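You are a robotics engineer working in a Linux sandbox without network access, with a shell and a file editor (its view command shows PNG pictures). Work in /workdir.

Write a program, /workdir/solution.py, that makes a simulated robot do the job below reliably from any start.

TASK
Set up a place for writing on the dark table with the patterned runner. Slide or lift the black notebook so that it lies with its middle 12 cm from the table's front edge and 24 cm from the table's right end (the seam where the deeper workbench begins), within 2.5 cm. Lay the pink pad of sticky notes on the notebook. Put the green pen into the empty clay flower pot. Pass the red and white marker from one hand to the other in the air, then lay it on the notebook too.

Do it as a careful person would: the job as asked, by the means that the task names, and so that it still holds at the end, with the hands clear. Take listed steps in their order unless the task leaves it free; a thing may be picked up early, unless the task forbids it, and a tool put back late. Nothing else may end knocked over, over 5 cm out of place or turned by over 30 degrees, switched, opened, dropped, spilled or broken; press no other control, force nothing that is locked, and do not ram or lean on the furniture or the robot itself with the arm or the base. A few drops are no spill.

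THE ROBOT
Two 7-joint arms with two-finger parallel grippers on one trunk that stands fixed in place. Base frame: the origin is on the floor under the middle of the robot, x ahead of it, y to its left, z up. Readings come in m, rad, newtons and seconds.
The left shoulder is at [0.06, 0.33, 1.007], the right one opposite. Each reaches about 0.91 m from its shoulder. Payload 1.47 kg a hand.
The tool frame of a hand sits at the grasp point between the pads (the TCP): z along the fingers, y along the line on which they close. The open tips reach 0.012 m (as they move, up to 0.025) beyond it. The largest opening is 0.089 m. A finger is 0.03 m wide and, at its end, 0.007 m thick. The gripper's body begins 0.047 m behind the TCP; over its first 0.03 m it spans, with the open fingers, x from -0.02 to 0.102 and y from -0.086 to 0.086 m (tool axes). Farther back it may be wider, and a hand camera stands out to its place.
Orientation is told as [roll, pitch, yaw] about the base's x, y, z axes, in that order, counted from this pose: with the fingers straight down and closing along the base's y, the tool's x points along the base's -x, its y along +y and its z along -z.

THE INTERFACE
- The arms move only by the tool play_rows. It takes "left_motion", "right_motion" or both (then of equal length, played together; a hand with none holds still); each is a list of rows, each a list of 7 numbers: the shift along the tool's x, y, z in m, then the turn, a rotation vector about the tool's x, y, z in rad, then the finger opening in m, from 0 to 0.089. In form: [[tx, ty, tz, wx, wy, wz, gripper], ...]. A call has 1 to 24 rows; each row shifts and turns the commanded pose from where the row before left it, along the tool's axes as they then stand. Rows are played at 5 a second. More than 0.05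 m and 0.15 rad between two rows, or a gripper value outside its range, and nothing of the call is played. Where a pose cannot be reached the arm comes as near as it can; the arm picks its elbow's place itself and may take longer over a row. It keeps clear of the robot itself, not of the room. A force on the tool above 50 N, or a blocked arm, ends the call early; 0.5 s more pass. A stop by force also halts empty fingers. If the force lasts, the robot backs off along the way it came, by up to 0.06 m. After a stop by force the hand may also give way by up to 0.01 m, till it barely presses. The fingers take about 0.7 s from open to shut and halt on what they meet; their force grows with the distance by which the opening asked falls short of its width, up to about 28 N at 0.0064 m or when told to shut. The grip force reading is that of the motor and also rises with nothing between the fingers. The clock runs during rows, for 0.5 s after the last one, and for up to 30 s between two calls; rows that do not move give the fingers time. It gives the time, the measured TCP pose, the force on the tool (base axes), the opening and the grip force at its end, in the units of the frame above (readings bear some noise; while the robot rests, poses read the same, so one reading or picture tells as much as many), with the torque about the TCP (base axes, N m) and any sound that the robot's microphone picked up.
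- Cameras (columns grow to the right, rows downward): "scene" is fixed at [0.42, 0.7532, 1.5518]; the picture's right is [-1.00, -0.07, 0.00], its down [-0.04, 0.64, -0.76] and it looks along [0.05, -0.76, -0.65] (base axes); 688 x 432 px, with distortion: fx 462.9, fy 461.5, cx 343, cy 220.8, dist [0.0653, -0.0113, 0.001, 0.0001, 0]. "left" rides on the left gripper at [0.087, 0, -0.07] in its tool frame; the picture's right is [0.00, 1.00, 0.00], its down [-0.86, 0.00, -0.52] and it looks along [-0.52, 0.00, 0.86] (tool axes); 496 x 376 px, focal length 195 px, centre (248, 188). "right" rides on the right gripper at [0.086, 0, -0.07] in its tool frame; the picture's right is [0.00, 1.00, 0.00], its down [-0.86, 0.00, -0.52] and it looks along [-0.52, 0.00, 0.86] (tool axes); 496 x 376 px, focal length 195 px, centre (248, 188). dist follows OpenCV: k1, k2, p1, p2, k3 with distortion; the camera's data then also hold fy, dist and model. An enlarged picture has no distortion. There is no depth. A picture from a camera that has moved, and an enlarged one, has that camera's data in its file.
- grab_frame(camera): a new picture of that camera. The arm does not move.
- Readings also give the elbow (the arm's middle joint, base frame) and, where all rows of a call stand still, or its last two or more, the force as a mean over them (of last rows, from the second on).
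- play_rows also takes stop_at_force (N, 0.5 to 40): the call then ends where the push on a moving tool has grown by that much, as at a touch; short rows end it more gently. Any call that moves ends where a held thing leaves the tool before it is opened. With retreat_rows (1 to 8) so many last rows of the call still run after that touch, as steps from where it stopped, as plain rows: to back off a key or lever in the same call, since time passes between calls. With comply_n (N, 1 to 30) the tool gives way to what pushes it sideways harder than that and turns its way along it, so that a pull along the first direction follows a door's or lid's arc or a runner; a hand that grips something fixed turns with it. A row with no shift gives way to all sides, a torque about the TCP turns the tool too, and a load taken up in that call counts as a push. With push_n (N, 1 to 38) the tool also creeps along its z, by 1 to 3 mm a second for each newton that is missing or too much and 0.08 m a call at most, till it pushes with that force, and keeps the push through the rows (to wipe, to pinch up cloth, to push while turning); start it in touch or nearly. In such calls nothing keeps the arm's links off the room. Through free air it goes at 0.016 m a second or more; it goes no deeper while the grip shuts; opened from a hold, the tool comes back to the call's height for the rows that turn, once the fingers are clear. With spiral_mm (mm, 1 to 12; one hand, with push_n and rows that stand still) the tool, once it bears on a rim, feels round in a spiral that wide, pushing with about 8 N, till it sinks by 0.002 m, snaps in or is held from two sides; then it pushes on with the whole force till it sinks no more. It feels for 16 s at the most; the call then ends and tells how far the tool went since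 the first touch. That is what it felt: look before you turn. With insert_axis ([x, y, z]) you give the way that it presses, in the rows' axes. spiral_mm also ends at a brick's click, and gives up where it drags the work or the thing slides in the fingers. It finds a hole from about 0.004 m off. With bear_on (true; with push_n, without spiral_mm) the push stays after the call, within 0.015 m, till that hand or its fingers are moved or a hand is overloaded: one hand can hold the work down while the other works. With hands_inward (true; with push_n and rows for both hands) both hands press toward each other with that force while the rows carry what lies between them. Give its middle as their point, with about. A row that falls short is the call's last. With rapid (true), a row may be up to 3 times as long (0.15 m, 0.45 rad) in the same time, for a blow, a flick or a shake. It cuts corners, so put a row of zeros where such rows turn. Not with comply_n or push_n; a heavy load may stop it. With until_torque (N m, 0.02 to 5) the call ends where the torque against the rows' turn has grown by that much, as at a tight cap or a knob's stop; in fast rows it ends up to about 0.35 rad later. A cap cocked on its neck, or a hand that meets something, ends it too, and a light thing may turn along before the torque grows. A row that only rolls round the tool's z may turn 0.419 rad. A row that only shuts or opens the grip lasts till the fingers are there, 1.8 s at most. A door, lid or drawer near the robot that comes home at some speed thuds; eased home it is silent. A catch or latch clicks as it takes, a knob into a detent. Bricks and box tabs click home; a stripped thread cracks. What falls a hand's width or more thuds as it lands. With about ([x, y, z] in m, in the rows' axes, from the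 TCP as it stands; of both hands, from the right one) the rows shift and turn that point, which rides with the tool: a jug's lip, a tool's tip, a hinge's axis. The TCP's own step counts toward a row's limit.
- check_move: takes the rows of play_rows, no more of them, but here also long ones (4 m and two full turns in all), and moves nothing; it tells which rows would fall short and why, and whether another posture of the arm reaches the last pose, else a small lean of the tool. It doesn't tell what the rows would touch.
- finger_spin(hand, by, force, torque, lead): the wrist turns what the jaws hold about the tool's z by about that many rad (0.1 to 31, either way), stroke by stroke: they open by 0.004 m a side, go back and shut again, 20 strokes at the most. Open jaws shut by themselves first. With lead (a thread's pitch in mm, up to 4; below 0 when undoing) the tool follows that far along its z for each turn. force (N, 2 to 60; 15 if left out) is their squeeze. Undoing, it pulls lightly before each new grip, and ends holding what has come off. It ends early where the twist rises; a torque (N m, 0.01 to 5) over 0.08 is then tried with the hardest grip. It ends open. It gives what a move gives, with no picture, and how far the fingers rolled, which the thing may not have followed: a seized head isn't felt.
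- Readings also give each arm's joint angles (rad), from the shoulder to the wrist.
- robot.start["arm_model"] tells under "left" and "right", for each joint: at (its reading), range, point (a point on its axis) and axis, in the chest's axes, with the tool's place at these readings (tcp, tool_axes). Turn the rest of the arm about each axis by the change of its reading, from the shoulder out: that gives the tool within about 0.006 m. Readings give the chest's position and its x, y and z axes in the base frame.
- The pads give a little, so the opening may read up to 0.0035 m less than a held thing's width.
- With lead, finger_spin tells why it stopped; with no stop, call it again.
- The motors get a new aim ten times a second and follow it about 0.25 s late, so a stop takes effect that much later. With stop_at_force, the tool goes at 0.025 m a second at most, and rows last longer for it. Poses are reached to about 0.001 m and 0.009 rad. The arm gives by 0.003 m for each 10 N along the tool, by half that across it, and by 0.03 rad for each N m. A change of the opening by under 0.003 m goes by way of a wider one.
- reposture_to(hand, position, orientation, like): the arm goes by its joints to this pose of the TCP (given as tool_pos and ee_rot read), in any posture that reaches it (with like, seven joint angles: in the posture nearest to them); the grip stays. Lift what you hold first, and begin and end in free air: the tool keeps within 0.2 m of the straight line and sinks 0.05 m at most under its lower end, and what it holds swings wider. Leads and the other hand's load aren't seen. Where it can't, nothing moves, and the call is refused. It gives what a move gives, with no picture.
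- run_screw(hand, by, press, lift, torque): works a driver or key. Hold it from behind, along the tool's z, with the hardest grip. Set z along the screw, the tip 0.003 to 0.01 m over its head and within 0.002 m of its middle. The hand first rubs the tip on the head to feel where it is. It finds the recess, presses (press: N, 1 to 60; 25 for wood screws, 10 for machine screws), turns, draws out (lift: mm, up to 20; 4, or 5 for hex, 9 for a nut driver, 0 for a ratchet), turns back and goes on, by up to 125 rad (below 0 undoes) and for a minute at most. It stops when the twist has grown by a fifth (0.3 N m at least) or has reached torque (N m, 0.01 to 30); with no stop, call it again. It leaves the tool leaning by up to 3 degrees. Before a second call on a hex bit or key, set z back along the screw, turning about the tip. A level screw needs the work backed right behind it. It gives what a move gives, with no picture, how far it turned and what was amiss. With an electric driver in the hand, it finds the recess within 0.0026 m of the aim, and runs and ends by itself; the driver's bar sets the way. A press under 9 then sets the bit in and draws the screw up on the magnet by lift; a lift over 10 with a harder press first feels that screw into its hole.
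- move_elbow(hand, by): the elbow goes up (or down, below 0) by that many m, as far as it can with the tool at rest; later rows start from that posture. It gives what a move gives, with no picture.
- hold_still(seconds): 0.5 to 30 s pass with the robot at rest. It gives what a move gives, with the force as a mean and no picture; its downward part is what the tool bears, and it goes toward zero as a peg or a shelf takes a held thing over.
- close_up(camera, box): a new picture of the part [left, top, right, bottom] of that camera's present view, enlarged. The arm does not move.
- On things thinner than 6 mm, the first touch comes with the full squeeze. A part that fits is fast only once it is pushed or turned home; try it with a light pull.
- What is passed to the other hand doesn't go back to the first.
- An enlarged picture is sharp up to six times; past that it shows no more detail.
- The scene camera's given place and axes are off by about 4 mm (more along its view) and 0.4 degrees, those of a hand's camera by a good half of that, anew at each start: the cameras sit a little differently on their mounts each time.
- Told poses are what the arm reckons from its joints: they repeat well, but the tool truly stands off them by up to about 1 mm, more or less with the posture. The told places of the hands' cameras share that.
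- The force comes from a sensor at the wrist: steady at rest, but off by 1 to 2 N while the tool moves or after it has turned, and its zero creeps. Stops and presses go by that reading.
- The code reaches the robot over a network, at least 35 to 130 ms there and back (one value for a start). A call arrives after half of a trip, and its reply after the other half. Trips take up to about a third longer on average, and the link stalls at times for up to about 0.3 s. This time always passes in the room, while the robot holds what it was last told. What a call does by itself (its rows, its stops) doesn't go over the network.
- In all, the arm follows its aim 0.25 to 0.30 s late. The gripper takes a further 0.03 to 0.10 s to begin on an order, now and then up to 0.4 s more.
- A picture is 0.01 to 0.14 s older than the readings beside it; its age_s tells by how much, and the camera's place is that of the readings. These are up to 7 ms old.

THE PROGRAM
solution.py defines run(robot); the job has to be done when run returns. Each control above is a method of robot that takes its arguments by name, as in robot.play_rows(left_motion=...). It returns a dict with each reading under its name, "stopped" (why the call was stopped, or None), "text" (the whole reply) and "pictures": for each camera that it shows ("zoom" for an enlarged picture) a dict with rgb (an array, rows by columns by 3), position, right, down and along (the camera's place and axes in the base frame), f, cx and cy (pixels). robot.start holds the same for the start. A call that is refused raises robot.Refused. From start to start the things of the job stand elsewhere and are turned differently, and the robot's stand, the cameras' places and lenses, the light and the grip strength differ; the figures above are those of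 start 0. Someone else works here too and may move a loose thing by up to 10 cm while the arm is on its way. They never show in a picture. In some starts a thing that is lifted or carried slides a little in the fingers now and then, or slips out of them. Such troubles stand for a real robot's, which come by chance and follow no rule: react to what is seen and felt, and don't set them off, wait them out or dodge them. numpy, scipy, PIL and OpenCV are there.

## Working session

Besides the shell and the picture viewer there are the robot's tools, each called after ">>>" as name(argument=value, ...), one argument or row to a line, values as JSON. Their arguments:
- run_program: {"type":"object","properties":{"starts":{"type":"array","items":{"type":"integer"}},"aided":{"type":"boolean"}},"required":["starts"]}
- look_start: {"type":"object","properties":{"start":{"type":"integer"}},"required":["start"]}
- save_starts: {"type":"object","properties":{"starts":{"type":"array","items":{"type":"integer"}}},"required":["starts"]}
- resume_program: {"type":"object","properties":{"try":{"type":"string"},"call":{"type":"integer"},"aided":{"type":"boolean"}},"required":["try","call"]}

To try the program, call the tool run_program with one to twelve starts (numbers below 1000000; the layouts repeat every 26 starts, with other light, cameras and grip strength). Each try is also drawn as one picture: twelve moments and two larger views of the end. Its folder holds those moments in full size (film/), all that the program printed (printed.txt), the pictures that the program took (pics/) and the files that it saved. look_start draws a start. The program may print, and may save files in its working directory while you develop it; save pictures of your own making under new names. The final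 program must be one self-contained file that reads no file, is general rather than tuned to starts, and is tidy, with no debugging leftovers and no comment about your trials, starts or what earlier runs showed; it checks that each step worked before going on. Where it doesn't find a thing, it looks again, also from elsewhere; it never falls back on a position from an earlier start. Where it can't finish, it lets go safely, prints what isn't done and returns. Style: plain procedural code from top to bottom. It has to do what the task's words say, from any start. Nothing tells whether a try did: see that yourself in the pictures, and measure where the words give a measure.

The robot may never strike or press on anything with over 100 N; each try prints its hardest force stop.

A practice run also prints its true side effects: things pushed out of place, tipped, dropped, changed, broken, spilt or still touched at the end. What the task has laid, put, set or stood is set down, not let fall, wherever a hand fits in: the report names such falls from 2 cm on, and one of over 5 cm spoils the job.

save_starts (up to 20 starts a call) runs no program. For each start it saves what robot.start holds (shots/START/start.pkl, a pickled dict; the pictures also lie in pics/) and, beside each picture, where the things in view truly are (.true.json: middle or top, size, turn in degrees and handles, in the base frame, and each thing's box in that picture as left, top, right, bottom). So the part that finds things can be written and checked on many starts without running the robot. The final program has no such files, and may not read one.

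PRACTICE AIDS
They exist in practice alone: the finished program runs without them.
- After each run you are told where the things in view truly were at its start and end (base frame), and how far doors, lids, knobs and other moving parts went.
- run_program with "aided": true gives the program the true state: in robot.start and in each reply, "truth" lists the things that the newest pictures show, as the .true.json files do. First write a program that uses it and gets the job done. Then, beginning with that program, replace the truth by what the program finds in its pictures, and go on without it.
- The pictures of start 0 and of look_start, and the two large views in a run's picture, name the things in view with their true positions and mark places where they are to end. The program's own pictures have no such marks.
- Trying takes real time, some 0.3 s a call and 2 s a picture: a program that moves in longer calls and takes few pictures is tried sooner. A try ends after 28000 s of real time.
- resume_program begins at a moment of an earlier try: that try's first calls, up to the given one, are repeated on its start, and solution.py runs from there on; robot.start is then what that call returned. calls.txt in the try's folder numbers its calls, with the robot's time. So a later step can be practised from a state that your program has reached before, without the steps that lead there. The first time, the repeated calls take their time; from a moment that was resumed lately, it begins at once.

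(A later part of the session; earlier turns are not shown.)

View /workdir/pics/m2.png

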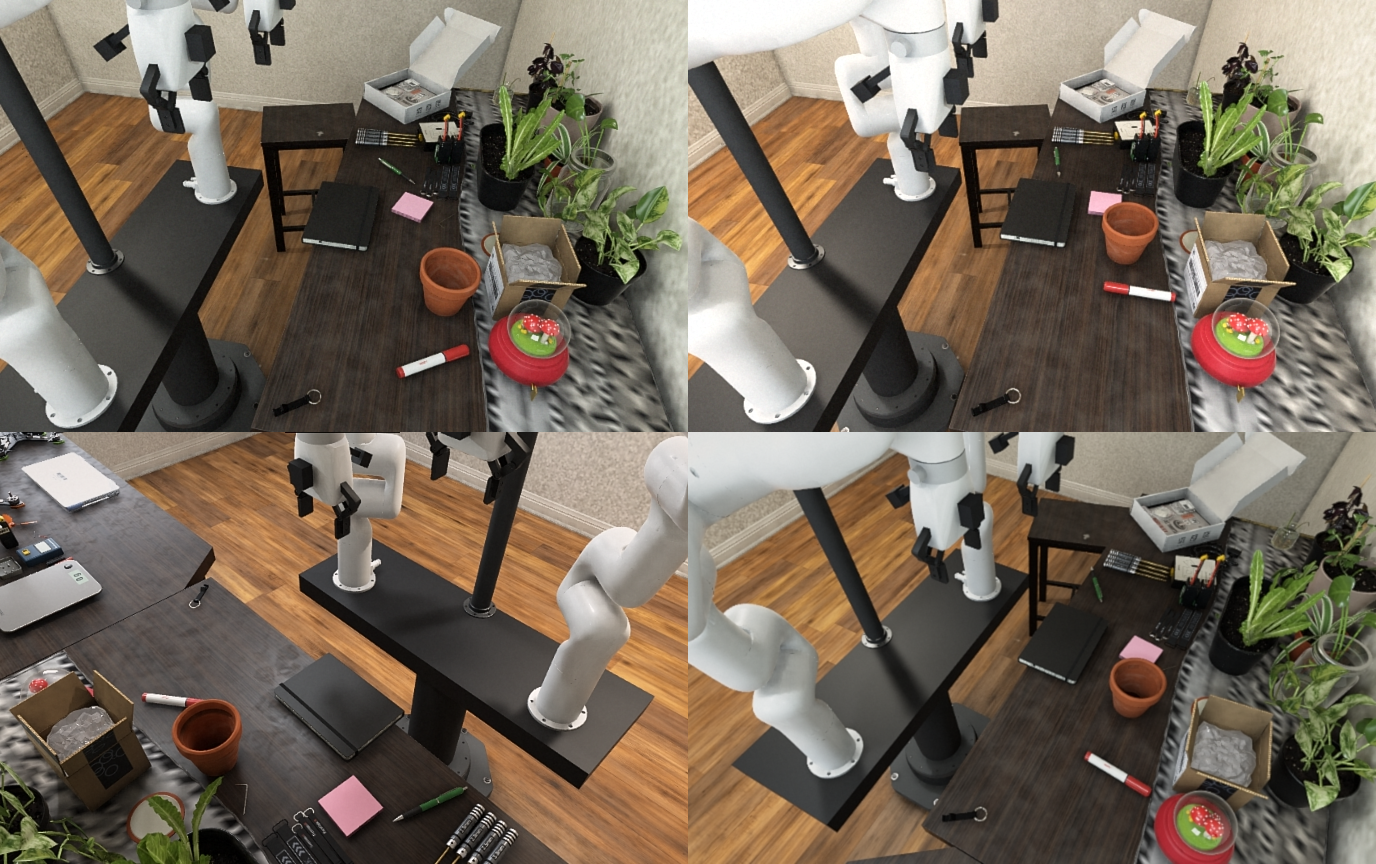

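```bash
cd /workdir; cat > base.py <<'E'
import numpy as np, cv2, pickle, time
from scipy.spatial.transform import Rotation as Rot
DOWN=np.diag([-1.,1.,-1.])
S={}
def note(r):
    S['r']=r; return r
def pose(h):
    r=S['r']; return np.array(r[h+'_tool_pos']), Rot.from_euler('xyz',r[h+'_ee_rot']).as_matrix()@DOWN
def ori(yaw,pitch=0,roll=0):
    return Rot.from_euler('xyz',np.radians([roll,pitch,yaw])).as_matrix()@DOWN
def rows_to(p,R,p1,R1,g,step=0.04,turn=0.14,n=None):
    rv=Rot.from_matrix(R.T@R1).as_rotvec(); p1=np.array(p1,float)
    n=n or max(1,int(np.ceil(max(np.linalg.norm(p1-p)/step,np.linalg.norm(rv)/turn))))
    out=[]
    for i in range(n):
        Ri=R@Rot.from_rotvec(rv*i/n).as_matrix()
        out.append([*map(float,Ri.T@(p1-p)/n),*map(float,rv/n),float(g)])
    return out
def go(robot,h,way,g,step=0.04,**k):
    p,R=pose(h); rows=[]
    for p1,R1 in way:
        rows+=rows_to(p,R,p1,R1,g,step); p,R=np.array(p1,float),R1
    for i in range(0,len(rows),24):
        t=time.time()
        r=note(robot.play_rows(**{h+'_motion':rows[i:i+24]},**k))
        if r['stopped']: print('STOP',r['stopped']); break
    q,Q=pose(h)
    print(h,'t',r['time_s'],'err',np.round(q-p,4),round(np.linalg.norm(Rot.from_matrix(Q.T@R).as_rotvec()),4),'F',r[h+'_ft_force'],'w',r[h+'_grip_width'],'q',r[h+'_joint angles'])
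    return r
def keep(name,pic):
    pickle.dump({k:pic[k] for k in pic},open(name+'.pkl','wb'))
def truth(r,name):
    t=r['truth']; t=t['things'] if isinstance(t,dict) else t
    for x in t:
        if x['name']==name: return x
E
cat base.py > solution.py; cat >> solution.py <<'E'
def run(robot):
    note(robot.start)
    print(robot.start['truth'])
    r=go(robot,'left',[([0.45,0.2,1.2],ori(90))],0.089)
    print(r['text']); print(r.keys(), type(r['pictures']), list(r['pictures'].keys()))
    r=go(robot,'right',[([0.45,-0.15,1.2],ori(-90))],0.089)
    r=robot.grab_frame(camera='right'); keep('a_right',r['pictures']['right']); print(r['text'],r.keys())
    r=robot.close_up(camera='right',box=[124,94,372,282]); keep('a_zoom',r['pictures']['zoom']); print(r['text'],r['pictures']['zoom']['rgb'].shape,{k:v for k,v in r['pictures']['zoom'].items() if k!='rgb'})
    r=robot.close_up(camera='right',box=[0,0,496,376]); keep('a_zoom_full',r['pictures']['zoom']); print(r['pictures']['zoom']['rgb'].shape,{k:v for k,v in r['pictures']['zoom'].items() if k!='rgb'})
    r=robot.close_up(camera='right',box=[0,0,150,100]); keep('a_zoom_c',r['pictures']['zoom']); print(r['pictures']['zoom']['rgb'].shape,{k:v for k,v in r['pictures']['zoom'].items() if k!='rgb'})
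    p,R=pose('right')
    for x in (0.74,0.76,0.78,0.82):
        r=robot.check_move(right_motion=rows_to(p,R,[x,-0.3,0.925],R,0.05,n=1)); print(x,{k:v for k,v in r.items() if k!='truth'})
    go(robot,'right',[([0.52,-0.28,1.2],ori(-90,31))],0.089)
    r=robot.close_up(camera='right',box=[0,0,496,376]); keep('b_right',r['pictures']['zoom'])
    go(robot,'left',[([0.56,0.15,1.2],ori(90,31))],0.089)
    r=robot.close_up(camera='left',box=[0,0,496,376]); keep('b_left',r['pictures']['zoom'])
    # look at the left hand with the right camera
    go(robot,'left',[([0.45,0.2,1.15],ori(90)),([0.45,0.15,1.15],ori(180))],0.089)
    go(robot,'right',[([0.45,-0.15,1.25],ori(-90,-59))],0.089)
    r=robot.close_up(camera='right',box=[124,94,372,282]); keep('c1',r['pictures']['zoom']); pickle.dump(pose('left'),open('c1p.pkl','wb'))
    go(robot,'left',[([0.45,0.15,1.15],ori(90))],0.089)
    r=robot.close_up(camera='right',box=[124,94,372,282]); keep('c2',r['pictures']['zoom']); pickle.dump(pose('left'),open('c2p.pkl','wb'))
    go(robot,'left',[([0.45,0.15,1.15],ori(90))],0.02)
    note(robot.hold_still(seconds=1))
    r=robot.close_up(camera='right',box=[124,94,372,282]); keep('c3',r['pictures']['zoom']); pickle.dump(pose('left'),open('c3p.pkl','wb'))
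E
```

```text
(no output)
```

>>> run_program(
  starts=[0],
  aided=true,
)

```text
start 0: the program ran to its end; ended at 22 s after 22 calls; force stops 0; side effects: none; picture: runs/003_start0/film.png
truly, at the start (base frame, m): black notebook middle [0.5, 0.121, 0.909], turned 0.0 degrees; dark table top top [0.54, -0.17, 0.9], turned -90.0 degrees; sticky notes middle [0.681, 0.14, 0.905], turned 1.0 degrees; pen middle [0.61, 0.344, 0.905], turned 41.0 degrees; clay plant pot middle [0.7, 0.03, 0.95], turned -90.0 degrees; marker pen middle [0.706, -0.145, 0.909], turned -115.0 degrees; notebook cover middle [0.501, 0.121, 0.917], turned to -0.0 degrees (shut 0.0, open 178.0); elastic band middle [0.552, 0.121, 0.918], slid to -0.0 (shut 0.0, open 0.029); hex driver middle [0.566, 0.443, 0.908], turned -86.0 degrees
truly, at the end (base frame, m): black notebook middle [0.5, 0.121, 0.909], turned 0.0 degrees; dark table top top [0.54, -0.17, 0.9], turned -90.0 degrees; sticky notes middle [0.681, 0.14, 0.905], turned 1.0 degrees; pen middle [0.61, 0.344, 0.905], turned 41.0 degrees; clay plant pot middle [0.7, 0.03, 0.95], turned -90.0 degrees; marker pen middle [0.706, -0.145, 0.909], turned -115.0 degrees; notebook cover middle [0.501, 0.121, 0.917], turned to -0.0 degrees (shut 0.0, open 178.0); elastic band middle [0.552, 0.121, 0.918], slid to -0.0 (shut 0.0, open 0.029); narrow battery strap middle [0.687, 0.301, 0.903], turned -95.0 degrees; small hex key middle [0.743, 0.153, 0.901], turned -90.0 degrees; narrow battery strap middle [0.702, 0.292, 0.903], turned -93.0 degrees; hex driver middle [0.566, 0.443, 0.908], turned -86.0 degrees; lettuce leaf middle [0.831, 0.256, 1.118], turned -90.0 degrees; narrow battery strap middle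 [0.716, 0.301, 0.903], turned -93.0 degrees; hex driver middle [0.565, 0.461, 0.908], turned -88.0 degrees; bottle opener middle [0.505, -0.346, 0.906], turned -146.0 degrees
truly, parts that move: notebook cover turns from 0 (shut) to 178 (open) degrees: -0 at the start, -0 to -0 on the way, -0 at the end; elastic band slides from 0 (shut) to 29 (open) mm: -0 at the start, -0 to -0 on the way, -0 at the end; key ring turns from -5 (shut) to 150 (open) degrees: -0.5 at the start, -0.5 to -0.5 on the way, -0.5 at the end
}
(376, 496, 3) {'position': array([ 0.4502, -0.0645,  1.2699]), 'right': array([ 1.    ,  0.003 , -0.0023]), 'down': array([ 0.0037, -0.8545,  0.5194]), 'along': array([-4.000e-04, -5.194e-01, -8.545e-01]), 'f': 194.8, 'cx': 248.0, 'cy': 188.0, 'age_s': 0.069}
(376, 496, 3) {'position': array([ 0.4502, -0.0646,  1.27  ]), 'right': array([ 1.    ,  0.0024, -0.0024]), 'down': array([ 0.0033, -0.8546,  0.5193]), 'along': array([-8.000e-04, -5.193e-01, -8.546e-01]), 'f': 644.1, 'cx': 820.1, 'cy': 621.7, 'age_s': 0.072}
0.74 {'stopped': None, 'text': 'every row is in reach', 'every row is in reach': '', 'pictures': {}}
0.76 {'stopped': None, 'text': 'every row is in reach', 'every row is in reach': '', 'pictures': {}}
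0.78 {'stopped': None, 'text': 'right hand would fall short: row 1 (row 1: the arm is stretched; short by 0.03 m and 0.0 rad; no clear posture reaches the last pose from here; it does with the tool turned by [0.0, -0.262, 0.0] rad about the base axes)', 'right hand would fall short': 'row 1 (row 1: the arm is stretched; short by 0.03 m and 0.0 rad; no clear posture reaches the last pose from here; it does with the tool turned by [0.0, -0.262, 0.0] rad about the base axes)', 'pictures': {}}
0.82 {'stopped': None, 'text': 'right hand would fall short: row 1 (row 1: the arm is stretched; short by 0.098 m and 0.0 rad; no clear posture reaches the last pose from here; it does with the tool turned by [0.0, -0.524, 0.0] rad about the base axes)', 'right hand would fall short': 'row 1 (row 1: the arm is stretched; short by 0.098 m and 0.0 rad; no clear posture reaches the last pose from here; it does with the tool turned by [0.0, -0.524, 0.0] rad about the base axes)', 'pictures': {}}
right t 8.0 err [0.     0.0003 0.0014] 0.0089 F [0.2, 0.3, 0.1] w 0.0888 q [0.157, 0.023, -0.347, 1.431, 0.553, 1.766, -1.679]
left t 9.4 err [0.0002 0.0002 0.001 ] 0.0028 F [-1.5, 3.7, -1.5] w 0.0888 q [0.628, 0.187, -0.63, 1.285, 0.654, 1.676, -1.482]
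left t 13.3 err [ 0.0001 -0.0003 -0.0009] 0.0059 F [-2.6, 4.5, -2.9] w 0.0888 q [0.752, -0.14, -0.288, 1.663, -0.038, 1.606, 0.464]
right t 16.3 err [ 0.0008 -0.0002  0.    ] 0.0036 F [0.3, -0.6, -0.1] w 0.0888 q [0.867, 0.469, 0.009, 0.876, -0.998, 2.429, -1.267]
left t 19.4 err [0.0003 0.0001 0.0002] 0.0043 F [-1.5, 3.4, -2.1] w 0.0888 q [0.808, -0.134, -0.339, 1.653, -0.045, 1.616, -1.103]
left t 20.9 err [ 0.0005 -0.0001  0.0005] 0.0056 F [-1.7, 3.4, -2.1] w 0.0196 q [0.808, -0.134, -0.337, 1.651, -0.045, 1.618, -1.094]
```

```bash
cd /workdir/runs/003_start0; ls . pics | head -80; head -c 6000 printed.txt | tail -c 4700; cat calls.txt | cut -c1-150
```

```text
.:
a_right.pkl
a_zoom.pkl
a_zoom_c.pkl
a_zoom_full.pkl
b_left.pkl
b_right.pkl
c1.pkl
c1p.pkl
c2.pkl
c2p.pkl
c3.pkl
c3p.pkl
calls.txt
film
film.png
pics
printed.txt
solution.py

pics:
000_left.json
000_left.png
000_right.json
000_right.png
000_scene.json
000_scene.png
004_right.json
004_right.png
005_zoom.json
005_zoom.png
006_zoom.json
006_zoom.png
007_zoom.json
007_zoom.png
013_zoom.json
013_zoom.png
015_zoom.json
015_zoom.png
019_zoom.json
019_zoom.png
022_zoom.json
022_zoom.png
025_zoom.json
025_zoom.png
name': 'elastic band', 'centre': [0.552, 0.121, 0.918], 'handles': [[0.552, 0.121, 0.919]], 'moves': 'slides', 'axis': [1.0, 0.0, 0.0], 'now': -0.0, 'shut_open': [0.0, 0.029]}, {'name': 'hex driver', 'centre': [0.566, 0.443, 0.908], 'size': [0.016, 0.179, 0.016], 'yaw': -86.0, 'tilt': 0, 'foot_top_z': [0.9, 0.916]}]
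left t 3.0 err [0.0008 0.0004 0.0006] 0.0038 F [-1.7, 3.6, -2.0] w 0.0888 q [0.845, -0.141, -0.459, 1.497, -0.063, 1.773, -1.19]
time_s: 3.0
left_tool_pos: [0.4508, 0.2004, 1.2006]
left_ee_rot: [0.002, 0.0, 1.574]
left_ft_force: [-1.7, 3.6, -2.0]
left_wrist_torque: [-0.57, -0.38, 0.07]
left_grip_width: 0.0888
left_gripper_force: 0.0
left_joint angles: [0.845, -0.141, -0.459, 1.497, -0.063, 1.773, -1.19]
left_elbow: [0.0811, 0.3419, 1.3041]
right_tool_pos: [0.3099, -0.0822, 1.2538]
right_ee_rot: [0.0, 0.0, -0.001]
right_ft_force: [0.0, 0.3, -0.1]
right_wrist_torque: [-0.05, 0.0, -0.01]
right_grip_width: 0.0888
right_gripper_force: 0.0
right_joint angles: [0.679, -0.23, 0.079, 1.429, 0.019, 1.941, -2.379]
right_elbow: [0.0449, -0.3369, 1.3039]
left joints allow a turn about the tool's z of: [1.92, -4.189]
chest position: [-0.0001, -0.0, 1.007]
chest axes: [[1.0, 0.0, 0.0], [0.0, 1.0, 0.0], [0.0, 0.0, 1.0]]
dict_keys(['stopped', 'text', 'time_s', 'left_tool_pos', 'left_ee_rot', 'left_ft_force', 'left_wrist_torque', 'left_grip_width', 'left_gripper_force', 'left_joint angles', 'left_elbow', 'right_tool_pos', 'right_ee_rot', 'right_ft_force', 'right_wrist_torque', 'right_grip_width', 'right_gripper_force', 'right_joint angles', 'right_elbow', "left joints allow a turn about the tool's z of", 'chest position', 'chest axes', 'truth', 'pictures']) <class 'dict'> []
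right t 6.1 err [-0.0006 -0.0006 -0.0006] 0.0029 F [0.4, 0.0, 0.0] w 0.0888 q [0.426, -0.066, 0.005, 1.438, -0.002, 1.772, -1.141]
taken dict_keys(['stopped', 'text', 'taken', 'truth', 'pictures'])
2.00 times; it has an f, cx and cy of its own (376, 496, 3) {'position': array([ 0.4502, -0.0645,  1.27  ]), 'right': array([ 1.    ,  0.0039, -0.0018]), 'down': array([ 0.0043, -0.8546,  0.5193]), 'along': array([ 5.000e-04, -5.193e-01, -8.546e-01]), 'f': 389.6, 'cx': 248.0, 'cy': 188.0, 'age_s': 0.076}
(376, 496, 3) {'position': array([ 0.4502, -0.0645,  1.2699]), 'right': array([ 1.    ,  0.003 , -0.0023]), 'down': array([ 0.0037, -0.8545,  0.5194]), 'along': array([-4.000e-04, -5.194e-01, -8.545e-01]), 'f': 194.8, 'cx': 248.0, 'cy': 188.0, 'age_s': 0.069}
(376, 496, 3) {'position': array([ 0.4502, -0.0646,  1.27  ]), 'right': array([ 1.    ,  0.0024, -0.0024]), 'down': array([ 0.0033, -0.8546,  0.5193]), 'along': array([-8.000e-04, -5.193e-01, -8.546e-01]), 'f': 644.1, 'cx': 820.1, 'cy': 621.7, 'age_s': 0.072}
0.74 {'stopped': None, 'text': 'every row is in reach', 'every row is in reach': '', 'pictures': {}}
0.76 {'stopped': None, 'text': 'every row is in reach', 'every row is in reach': '', 'pictures': {}}
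0.78 {'stopped': None, 'text': 'right hand would fall short: row 1 (row 1: the arm is stretched; short by 0.03 m and 0.0 rad; no clear posture reaches the last pose from here; it does with the tool turned by [0.0, -0.262, 0.0] rad about the base axes)', 'right hand would fall short': 'row 1 (row 1: the arm is stretched; short by 0.03 m and 0.0 rad; no clear posture reaches the last pose from here; it does with the tool turned by [0.0, -0.262, 0.0] rad about the base axes)', 'pictures': {}}
0.82 {'stopped': None, 'text': 'right hand would fall short: row 1 (row 1: the arm is stretched; short by 0.098 m and 0.0 rad; no clear posture reaches the last pose from here; it does with the tool turned by [0.0, -0.524, 0.0] rad about the base axes)', 'right hand would fall short': 'row 1 (row 1: the arm is stretched; short by 0.098 m and 0.0 rad; no clear posture reaches the last pose from here; it does with the tool turned by [0.0, -0.524, 0.0] rad about the base axes)', 'pictures': {}}
right t 8.0 err [0.     0.0003 0.0014] 0.0089 F [0.2, 0.3, 0.1] w 0.0888 q [0.157, 0.023, -0.347, 1.431, 0.553, 1.766, -1.679]
left t 9.4 err [0.0002 0.0002 0.001 ] 0.0028 F [-1.5, 3.7, -1.5] w 0.0888 q [0.628, 0.187, -0.63, 1.285, 0.654, 1.676, -1.482]
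left t 13.3 err [ 0.0001 -0.0003 -0.0009] 0.0059 F [-2.6, 4.5, -2.9] w 0.0888 q [0.752, -0.14, -0.288, 1.663, -0.038, 1.606, 0.464]
right t 16.3 err [ 0.0008 -0.0002  0.    ] 0.0036 F [0.3, -0.6, -0.1] w 0.0888 q [0.867, 0.469, 0.009, 0.876, -0.998, 2.429, -1.267]
left t 19.4 err [0.0003 0.0001 0.0002] 0.0043 F [-1.5, 3.4, -2.1] w 0.0888 q [0.808, -0.134, -0.339, 1.653, -0.045, 1.616, -1.103]
left t 20.9 err [ 0.0005 -0.0001  0.0005] 0.0056 F [-1.7, 3.4, -2.1] w 0.0196 q [0.808, -0.134, -0.337, 1.651, -0.045, 1.618, -1.094]
1 3.0 s play_rows
2 6.1 s play_rows
3 6.1 s grab_frame
4 6.2 s close_up
5 6.2 s close_up
6 6.3 s close_up
7 6.4 s check_move
8 6.4 s check_move
9 6.5 s check_move
10 6.5 s check_move
11 8.0 s play_rows
12 8.0 s close_up
13 9.4 s play_rows
14 9.5 s close_up
15 13.3 s play_rows
16 16.3 s play_rows
17 16.4 s close_up
18 19.4 s play_rows
19 19.5 s close_up
20 20.9 s play_rows
21 22.4 s hold_still
22 22.5 s close_up
```

```bash
cd /workdir; cat > mont.py <<'E'
import sys,pickle,numpy as np
from PIL import Image
def load(f):
    if f.endswith('.pkl'): return Image.fromarray(pickle.load(open(f,'rb'))['rgb'])
    return Image.open(f).convert('RGB')
out,cols=sys.argv[1],int(sys.argv[2]); ims=[load(f) for f in sys.argv[3:]]
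w=max(i.width for i in ims);h=max(i.height for i in ims)
W=Image.new('RGB',(w*cols,h*((len(ims)+cols-1)//cols)))
for i,m in enumerate(ims): W.paste(m,(w*(i%cols),h*(i//cols)))
W.save(out)
E
cd runs/003_start0; python3 ../../mont.py ../../pics/e1.png 3 a_right.pkl b_right.pkl b_left.pkl c1.pkl c2.pkl c3.pkl
```

```text
(no output)
```

View /workdir/pics/e1.png

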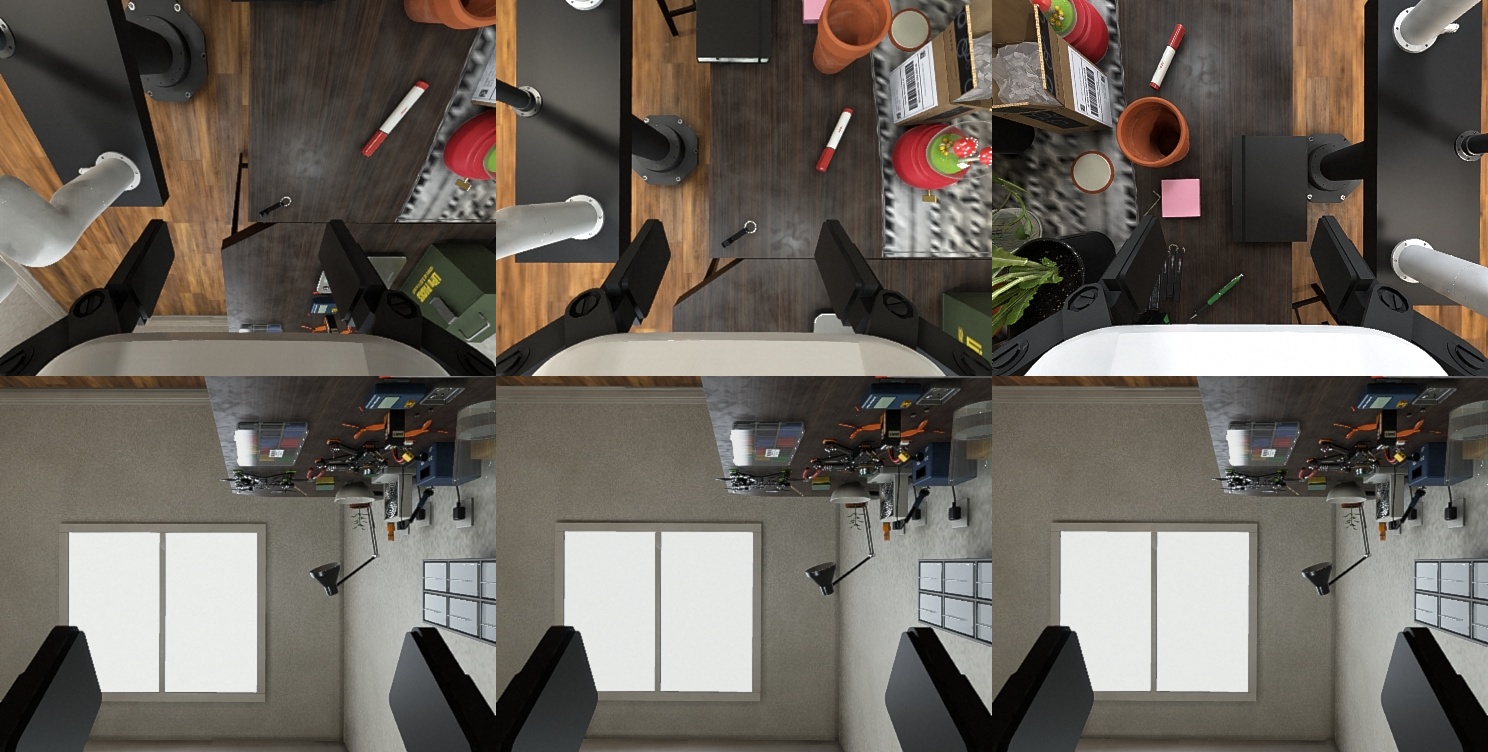

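```bash
cd /workdir; cat base.py > solution.py; cat >> solution.py <<'E'
def run(robot):
    note(robot.start)
    go(robot,'left',[([0.45,0.2,1.15],ori(90)),([0.45,0.15,1.15],ori(180))],0.089)
    go(robot,'right',[([0.45,-0.2,1.2],ori(-90)),([0.45,-0.2,1.2],ori(-180)),([0.45,-0.2,1.2],ori(90)),([0.45,-0.12,1.15],ori(90,-59))],0.089)
    def shot(n):
        note(robot.hold_still(seconds=1))
        r=robot.close_up(camera='right',box=[124,94,372,282]); keep(n,r['pictures']['zoom']); pickle.dump(pose('left'),open(n+'p.pkl','wb'))
    shot('c1')
    go(robot,'left',[([0.45,0.15,1.15],ori(90))],0.089); shot('c2')
    for i,g in enumerate((0.089,0.075,0.04,0.0)):
        go(robot,'left',[([0.45,0.05,1.25],ori(90))],g); shot('d%d'%i)
    go(robot,'left',[([0.45,0.05,1.25],ori(180))],g); shot('d4')
    go(robot,'right',[([0.4,-0.35,1.2],ori(90)),([0.4,-0.4,1.2],ori(180))],0.089)
    # drag
    go(robot,'left',[([0.5,0.121,1.05],ori(90)),([0.5,0.121,0.95],ori(90))],0.08)
    r=note(robot.hold_still(seconds=0.5)); print(r['left_ft_force'])
    r=go(robot,'left',[([0.5,0.121,0.92],ori(90))],0.08,step=0.003,stop_at_force=3); print(r['text'])
    r=note(robot.hold_still(seconds=0.5)); print(r['left_ft_force'],r['left_tool_pos'])
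    z=pose('left')[0][2]
    r=note(robot.play_rows(left_motion=[[0,0,0,0,0,0,0.08]]*3,push_n=10)); print(r['stopped'],r['left_ft_force'],r['left_tool_pos'],r['time_s'])
    z=pose('left')[0][2]
    r=go(robot,'left',[([0.51,0.0,z],ori(90))],0.08,step=0.01,push_n=10); print(r['text'][:400]); print(truth(robot.grab_frame(camera='scene'),'black notebook'))
    z=pose('left')[0][2]
    r=go(robot,'left',[([0.51,-0.15,z],ori(90))],0.08,step=0.01,push_n=10);  print(truth(robot.grab_frame(camera='scene'),'black notebook'))
    z=pose('left')[0][2]
    r=go(robot,'left',[([0.56,-0.15,z],ori(90))],0.08,step=0.01,push_n=10);  print(truth(robot.grab_frame(camera='scene'),'black notebook'))
    go(robot,'left',[([0.53,-0.13,1.0],ori(90))],0.08)
E
```

```text
(no output)
```

>>> run_program(
  starts=[0],
  aided=true,
)

```text
start 0: the program ran to its end; ended at 62 s after 36 calls; force stops 0; side effects: notebook cover is still touched; notebook band is still touched; picture: runs/004_start0/film.png
truly, at the start (base frame, m): black notebook middle [0.5, 0.121, 0.909], turned 0.0 degrees; dark table top top [0.54, -0.17, 0.9], turned -90.0 degrees; sticky notes middle [0.681, 0.14, 0.905], turned 1.0 degrees; pen middle [0.61, 0.344, 0.905], turned 41.0 degrees; clay plant pot middle [0.7, 0.03, 0.95], turned -90.0 degrees; marker pen middle [0.706, -0.145, 0.909], turned -115.0 degrees; notebook cover middle [0.501, 0.121, 0.917], turned to -0.0 degrees (shut 0.0, open 178.0); elastic band middle [0.552, 0.121, 0.918], slid to -0.0 (shut 0.0, open 0.029); hex driver middle [0.566, 0.443, 0.908], turned -86.0 degrees
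truly, at the end (base frame, m): black notebook middle [0.548, -0.145, 0.909], turned 0.0 degrees; dark table top top [0.54, -0.17, 0.9], turned -90.0 degrees; sticky notes middle [0.681, 0.14, 0.905], turned 1.0 degrees; pen middle [0.61, 0.344, 0.905], turned 41.0 degrees; clay plant pot middle [0.7, 0.03, 0.95], turned -90.0 degrees; marker pen middle [0.706, -0.145, 0.909], turned -115.0 degrees; notebook cover middle [0.549, -0.145, 0.917], turned to -0.0 degrees (shut 0.0, open 178.0); elastic band middle [0.602, -0.145, 0.918], slid to 0.0021 (shut 0.0, open 0.029); key ring middle [0.537, -0.325, 0.903], turned to -0.5 degrees (shut -5.0, open 150.0); bottle opener middle [0.505, -0.346, 0.906], turned -146.0 degrees; carton outer flap middle [0.821, -0.06, 1.036], turned to 112.0 degrees (shut 0.0, open 110.0); music globe middle [0.883, -0.181, 0.97], turned -90.0 degrees; toadstool garden middle [0.883, -0.181, 0.968], turned to -0.0 degrees (shut 0.0, open 360.0); packing film wad middle [0.883, -0.052, 0.963]; small shipping carton middle [0.884, -0.053, 0.958], turned -84.0 degrees; carton inner flap middle [0.891, -0.121, 1.032], turned to 122.0 degrees (shut 0.0, open 110.0)
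truly, parts that move: notebook cover turns from 0 (shut) to 178 (open) degrees: -0 at the start, -0 to -0 on the way, -0 at the end; elastic band slides from 0 (shut) to 29 (open) mm: -0 at the start, -0 to 2.1 on the way, 2.1 at the end; carton outer flap turns from 0 (shut) to 110 (open) degrees: 112 at the start, 112 to 112 on the way, 112 at the end; toadstool garden turns from 0 (shut) to 360 (open) degrees: -0 at the start, -0 to -0 on the way, -0 at the end; winding key turns from 0 (shut) to 190 (open) degrees: -0 at the start, -0 to -0 on the way, -0 at the end; carton inner flap turns from 0 (shut) to 110 (open) degrees: 122 at the start, 122 to 122 on the way, 122 at the end; key ring turns from -5 (shut) to 150 (open) degrees: -0.5 at the start, -0.5 to -0.5 on the way, -0.5 at the end
]
time_s: 49.6
left_tool_pos: [0.4996, 0.1213, 0.9337]
left_ee_rot: [0.002, -0.002, 1.573]
left_ft_force: [0.0, 0.1, 0.9]
left_wrist_torque: [-0.03, -0.05, 0.0]
left_grip_width: 0.08
left_gripper_force: 0.3
left_joint angles: [0.824, 0.098, -0.393, 2.032, 0.044, 1.023, -1.159]
left_elbow: [0.1272, 0.2869, 1.2941]
right_tool_pos: [0.399, -0.3994, 1.199]
right_ee_rot: [-0.007, 0.003, 3.136]
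right_ft_force: [0.1, 0.0, -0.5]
right_wrist_torque: [-0.1, 0.03, 0.02]
right_grip_width: 0.0888
right_gripper_force: 0.1
right_joint angles: [0.265, -0.375, -0.335, 1.712, -0.115, 1.78, -0.066]
right_elbow: [0.0058, -0.3631, 1.298]
left joints allow a turn about the tool's z of: [1.92, -4.189]
chest position: [-0.0001, -0.0, 1.007]
chest axes: [[1.0, 0.0, 0.0], [0.0, 1.0, 0.0], [0.0, 0.0, 1.0]]
stopped in row 8 (left hand): the force on the tool changed by as much as was asked; the commanded pose now lies on the row's line, as far along as the tool got
[-0.3, 0.0, 0.9] [0.4996, 0.1213, 0.9337]
None [-2.7, 1.6, 9.6] [0.5004, 0.1214, 0.933] 51.9
left t 55.1 err [ 0.0011  0.0026 -0.0003] 0.009 F [-0.4, 5.0, 10.0] w 0.0816 q [0.881, 0.326, -0.288, 1.738, 0.099, 1.086, -1.004]
time_s: 55.1
left_tool_pos: [0.5111, 0.0026, 0.9327]
left_ee_rot: [-0.007, 0.002, 1.576]
left_ft_force: [-0.4, 5.0, 10.0]
left_wrist_torque: [0.08, 0.02, -0.01]
left_grip_width: 0.0816
left_gripper_force: 4.7
left_joint angles: [0.881, 0.326, -0.288, 1.738, 0.099, 1.086, -1.004]
left_elbow: [0.162, 0.2301, 1.2679]
right_tool_pos: [0.3988, -0.3993, 1.1992]
right_ee_rot: [-0.007, 0.003, 3.136]
right
{'name': 'black notebook', 'centre': [0.51, 0.01, 0.909], 'size': [0.15, 0.211, 0.017], 'yaw': 0.0, 'tilt': 0, 'foot_top_z': [0.9, 0.917]}
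left t 59.0 err [-0.0005  0.0005 -0.0002] 0.0053 F [0.6, 4.9, 9.6] w 0.0816 q [0.932, 0.712, -0.187, 1.138, 0.122, 1.299, -0.813]
{'name': 'black notebook', 'centre': [0.508, -0.141, 0.909], 'size': [0.15, 0.211, 0.017], 'yaw': 0.0, 'tilt': 0, 'foot_top_z': [0.9, 0.917]}
left t 60.9 err [-0.0065 -0.0042 -0.0003] 0.0175 F [-5.2, 0.8, 9.7] w 0.082 q [0.831, 0.969, -0.159, 0.688, 0.143, 1.504, -0.846]
{'name': 'black notebook', 'centre': [0.547, -0.145, 0.909], 'size': [0.15, 0.211, 0.017], 'yaw': 0.0, 'tilt': 0, 'foot_top_z': [0.9, 0.917]}
STOP stopped in row 2 (left hand): the held thing left the tool; the commanded pose is now the measured one
left t 61.8 err [ 0.0228 -0.0228 -0.0591] 0.0118 F [-0.2, -0.1, 1.8] w 0.0788 q [0.829, 0.958, -0.155, 0.684, 0.136, 1.513, -0.843]
```

```bash
cd /workdir/runs/004_start0; cat > ../../grid.py <<'E'
import pickle,numpy as np,cv2
ims=[]
for n,ax in (('c1',0),('c2',1),('d4',0),('d0',1),('d2',1),('d3',1)):
    c=pickle.load(open(n+'.pkl','rb')); p,R=pickle.load(open(n+'p.pkl','rb'))
    u=np.arange(-0.125,0.135,0.0005); v=np.arange(-0.2,0.04,0.0005)
    U,V=np.meshgrid(u,v); P=p+U[...,None]*R[:,ax]+V[...,None]*R[:,2]-c['position']
    z=P@c['along']; mx=c['f']*(P@c['right'])/z+c['cx']-.5; my=c['f']*(P@c['down'])/z+c['cy']-.5
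    im=cv2.remap(c['rgb'],mx.astype('f4'),my.astype('f4'),cv2.INTER_CUBIC)
    for a in np.arange(-0.12,0.13,0.02):
        x=int(round((a+0.125)/0.0005)); cv2.line(im,(x,0),(x,999),(0,255,0) if abs(a)>1e-6 else (255,0,0),1); cv2.putText(im,'%d'%round(a*100),(x+2,12),0,0.4,(255,255,0),1)
    for a in np.arange(-0.2,0.04,0.02):
        x=int(round((a+0.2)/0.0005)); cv2.line(im,(0,x),(999,x),(0,255,0) if abs(a)>1e-6 else (255,0,0),1); cv2.putText(im,'%d'%round(a*100),(2,x-2),0,0.4,(255,255,0),1)
    ims.append(im)
cv2.imwrite('../../pics/e2.png',np.vstack([np.hstack(ims[:3]),np.hstack(ims[3:])])[...,::-1])
E
python3 ../../grid.py; head -12 printed.txt
```

```text
left t 5.4 err [ 0.0002  0.0003 -0.0001] 0.0039 F [-2.6, 4.7, -3.0] w 0.0888 q [0.702, -0.129, -0.243, 1.651, -0.03, 1.62, 0.461]
right t 15.5 err [-0.0001 -0.0008 -0.0008] 0.0023 F [0.3, -0.5, -0.3] w 0.0888 q [0.173, -0.298, -0.129, 2.128, 1.016, 1.389, 1.375]
left t 20.1 err [0.0001 0.0007 0.    ] 0.0038 F [-2.0, 3.4, -2.0] w 0.0888 q [0.869, -0.138, -0.391, 1.653, -0.056, 1.62, -1.089]
left t 23.3 err [-0.0006 -0.0008  0.0008] 0.0055 F [-2.0, 3.4, -2.2] w 0.0888 q [0.846, 0.297, -0.344, 0.815, 0.11, 2.04, -1.009]
left t 26.3 err [-0.0007  0.0002  0.0001] 0.0043 F [-1.9, 3.3, -2.0] w 0.0748 q [0.848, 0.291, -0.346, 0.826, 0.108, 2.037, -1.009]
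left t 29.3 err [ 0.0004 -0.0006 -0.0001] 0.0056 F [-1.7, 3.3, -2.4] w 0.04 q [0.845, 0.3, -0.346, 0.813, 0.112, 2.04, -1.002]
left t 31.8 err [ 0.0003  0.0005 -0.0001] 0.0056 F [-1.7, 3.4, -2.1] w 0.0 q [0.845, 0.295, -0.346, 0.82, 0.11, 2.039, -1.002]
left t 36.5 err [ 0.0005  0.0001 -0.0001] 0.0079 F [-2.4, 4.9, -3.1] w 0.0 q [0.922, 0.316, -0.485, 0.805, 0.169, 2.051, 0.531]
right t 42.7 err [-0.0009  0.0006 -0.0011] 0.0078 F [0.2, 0.3, -0.4] w 0.0888 q [0.267, -0.375, -0.335, 1.712, -0.115, 1.782, -0.07]
left t 46.3 err [-0.0008  0.0005  0.0011] 0.005 F [-1.6, 3.7, -2.0] w 0.0796 q [0.831, 0.079, -0.398, 2.0, 0.035, 1.072, -1.152]
[-1.9, 3.5, -2.0]
STOP stopped in row 8 (left hand): the force on the tool changed by as much as was asked; the commanded pose now lies on the row's line, as far along as the tool got
```

View /workdir/pics/e2.png

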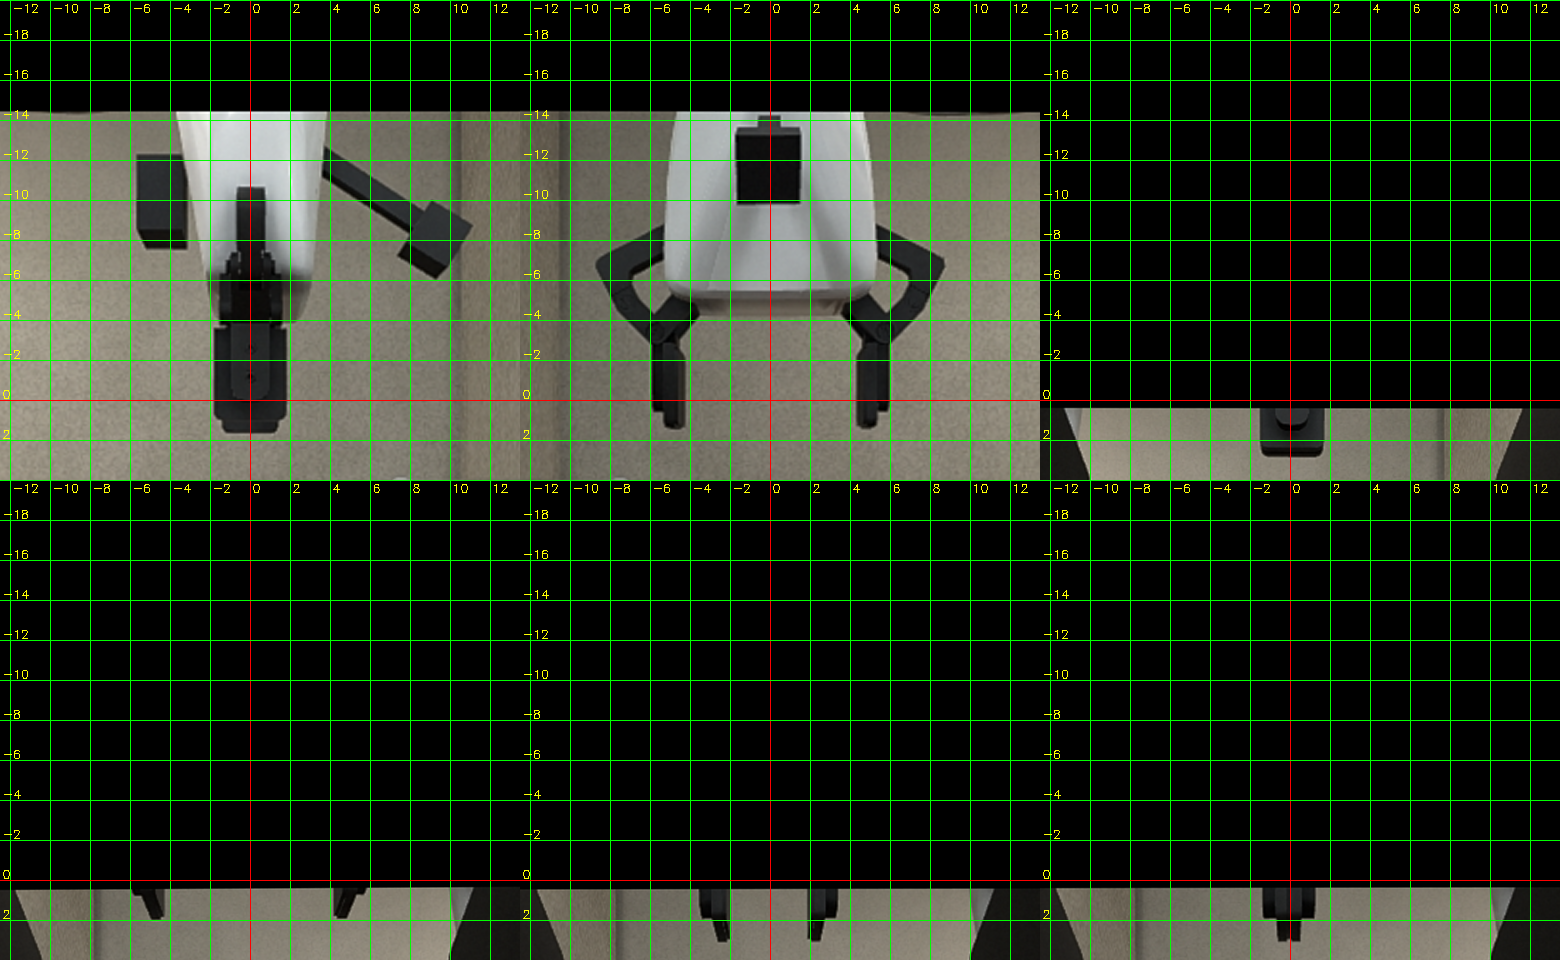

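```bash
cd /workdir; cat base.py > solution.py; cat >> solution.py <<'E'
def run(robot):
    note(robot.start)
    T={}
    def shot(n,h,box=None):
        r=robot.close_up(camera=h,box=box) if box else robot.grab_frame(camera=h)
        p=dict(r['pictures']['zoom' if box else h]); 
        for t in r['truth']: T[t['name']]=t
        p['truth']=dict(T); p['all']=r['truth']; p['pose']=pose(h); keep(n,p)
    for t in robot.start['truth']: T[t['name']]=t
    go(robot,'right',[([0.36,-0.2,1.25],ori(-10,-50))],0.089); shot('Rw','right',[124,141,372,329])
    go(robot,'left',[([0.36,0.22,1.25],ori(10,-50))],0.089); shot('Lw','left',[124,141,372,329])
    go(robot,'right',[([0.55,-0.3,1.2],ori(-90,31))],0.089); shot('R1','right')
    go(robot,'right',[([0.55,-0.3,1.15],ori(-180,31))],0.089); shot('R2','right')
    go(robot,'right',[([0.58,-0.22,1.15],ori(-90,20)),([0.58,-0.22,1.15],ori(-20,15))],0.089); shot('R3','right')
    c=T['marker pen']['centre']
    go(robot,'right',[([c[0]-0.04,c[1],1.06],ori(-45,-15))],0.04); shot('R4','right')
    go(robot,'right',[([0.4,-0.45,1.2],ori(-90,0))],0.089)
    go(robot,'left',[([0.55,0.26,1.2],ori(90,31))],0.089); shot('L1','left')
    go(robot,'left',[([0.58,0.2,1.15],ori(20,15))],0.089); shot('L2','left')
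    c=T['black notebook']['centre']
    go(robot,'left',[([c[0]+0.02,c[1],1.08],ori(10,10))],0.089); shot('L3','left')
    c=T['sticky notes']['centre']
    go(robot,'left',[([c[0],c[1],1.04],ori(45,0))],0.089); shot('L4','left')
    c=T['pen']['centre']
    go(robot,'left',[([c[0],c[1],1.02],ori(60,0))],0.089); shot('L5','left')
    go(robot,'left',[([0.55,0.2,1.15],ori(90,10)),([0.5,0.2,1.15],ori(180,31))],0.089); shot('L6','left')
E
```

```text
(no output)
```

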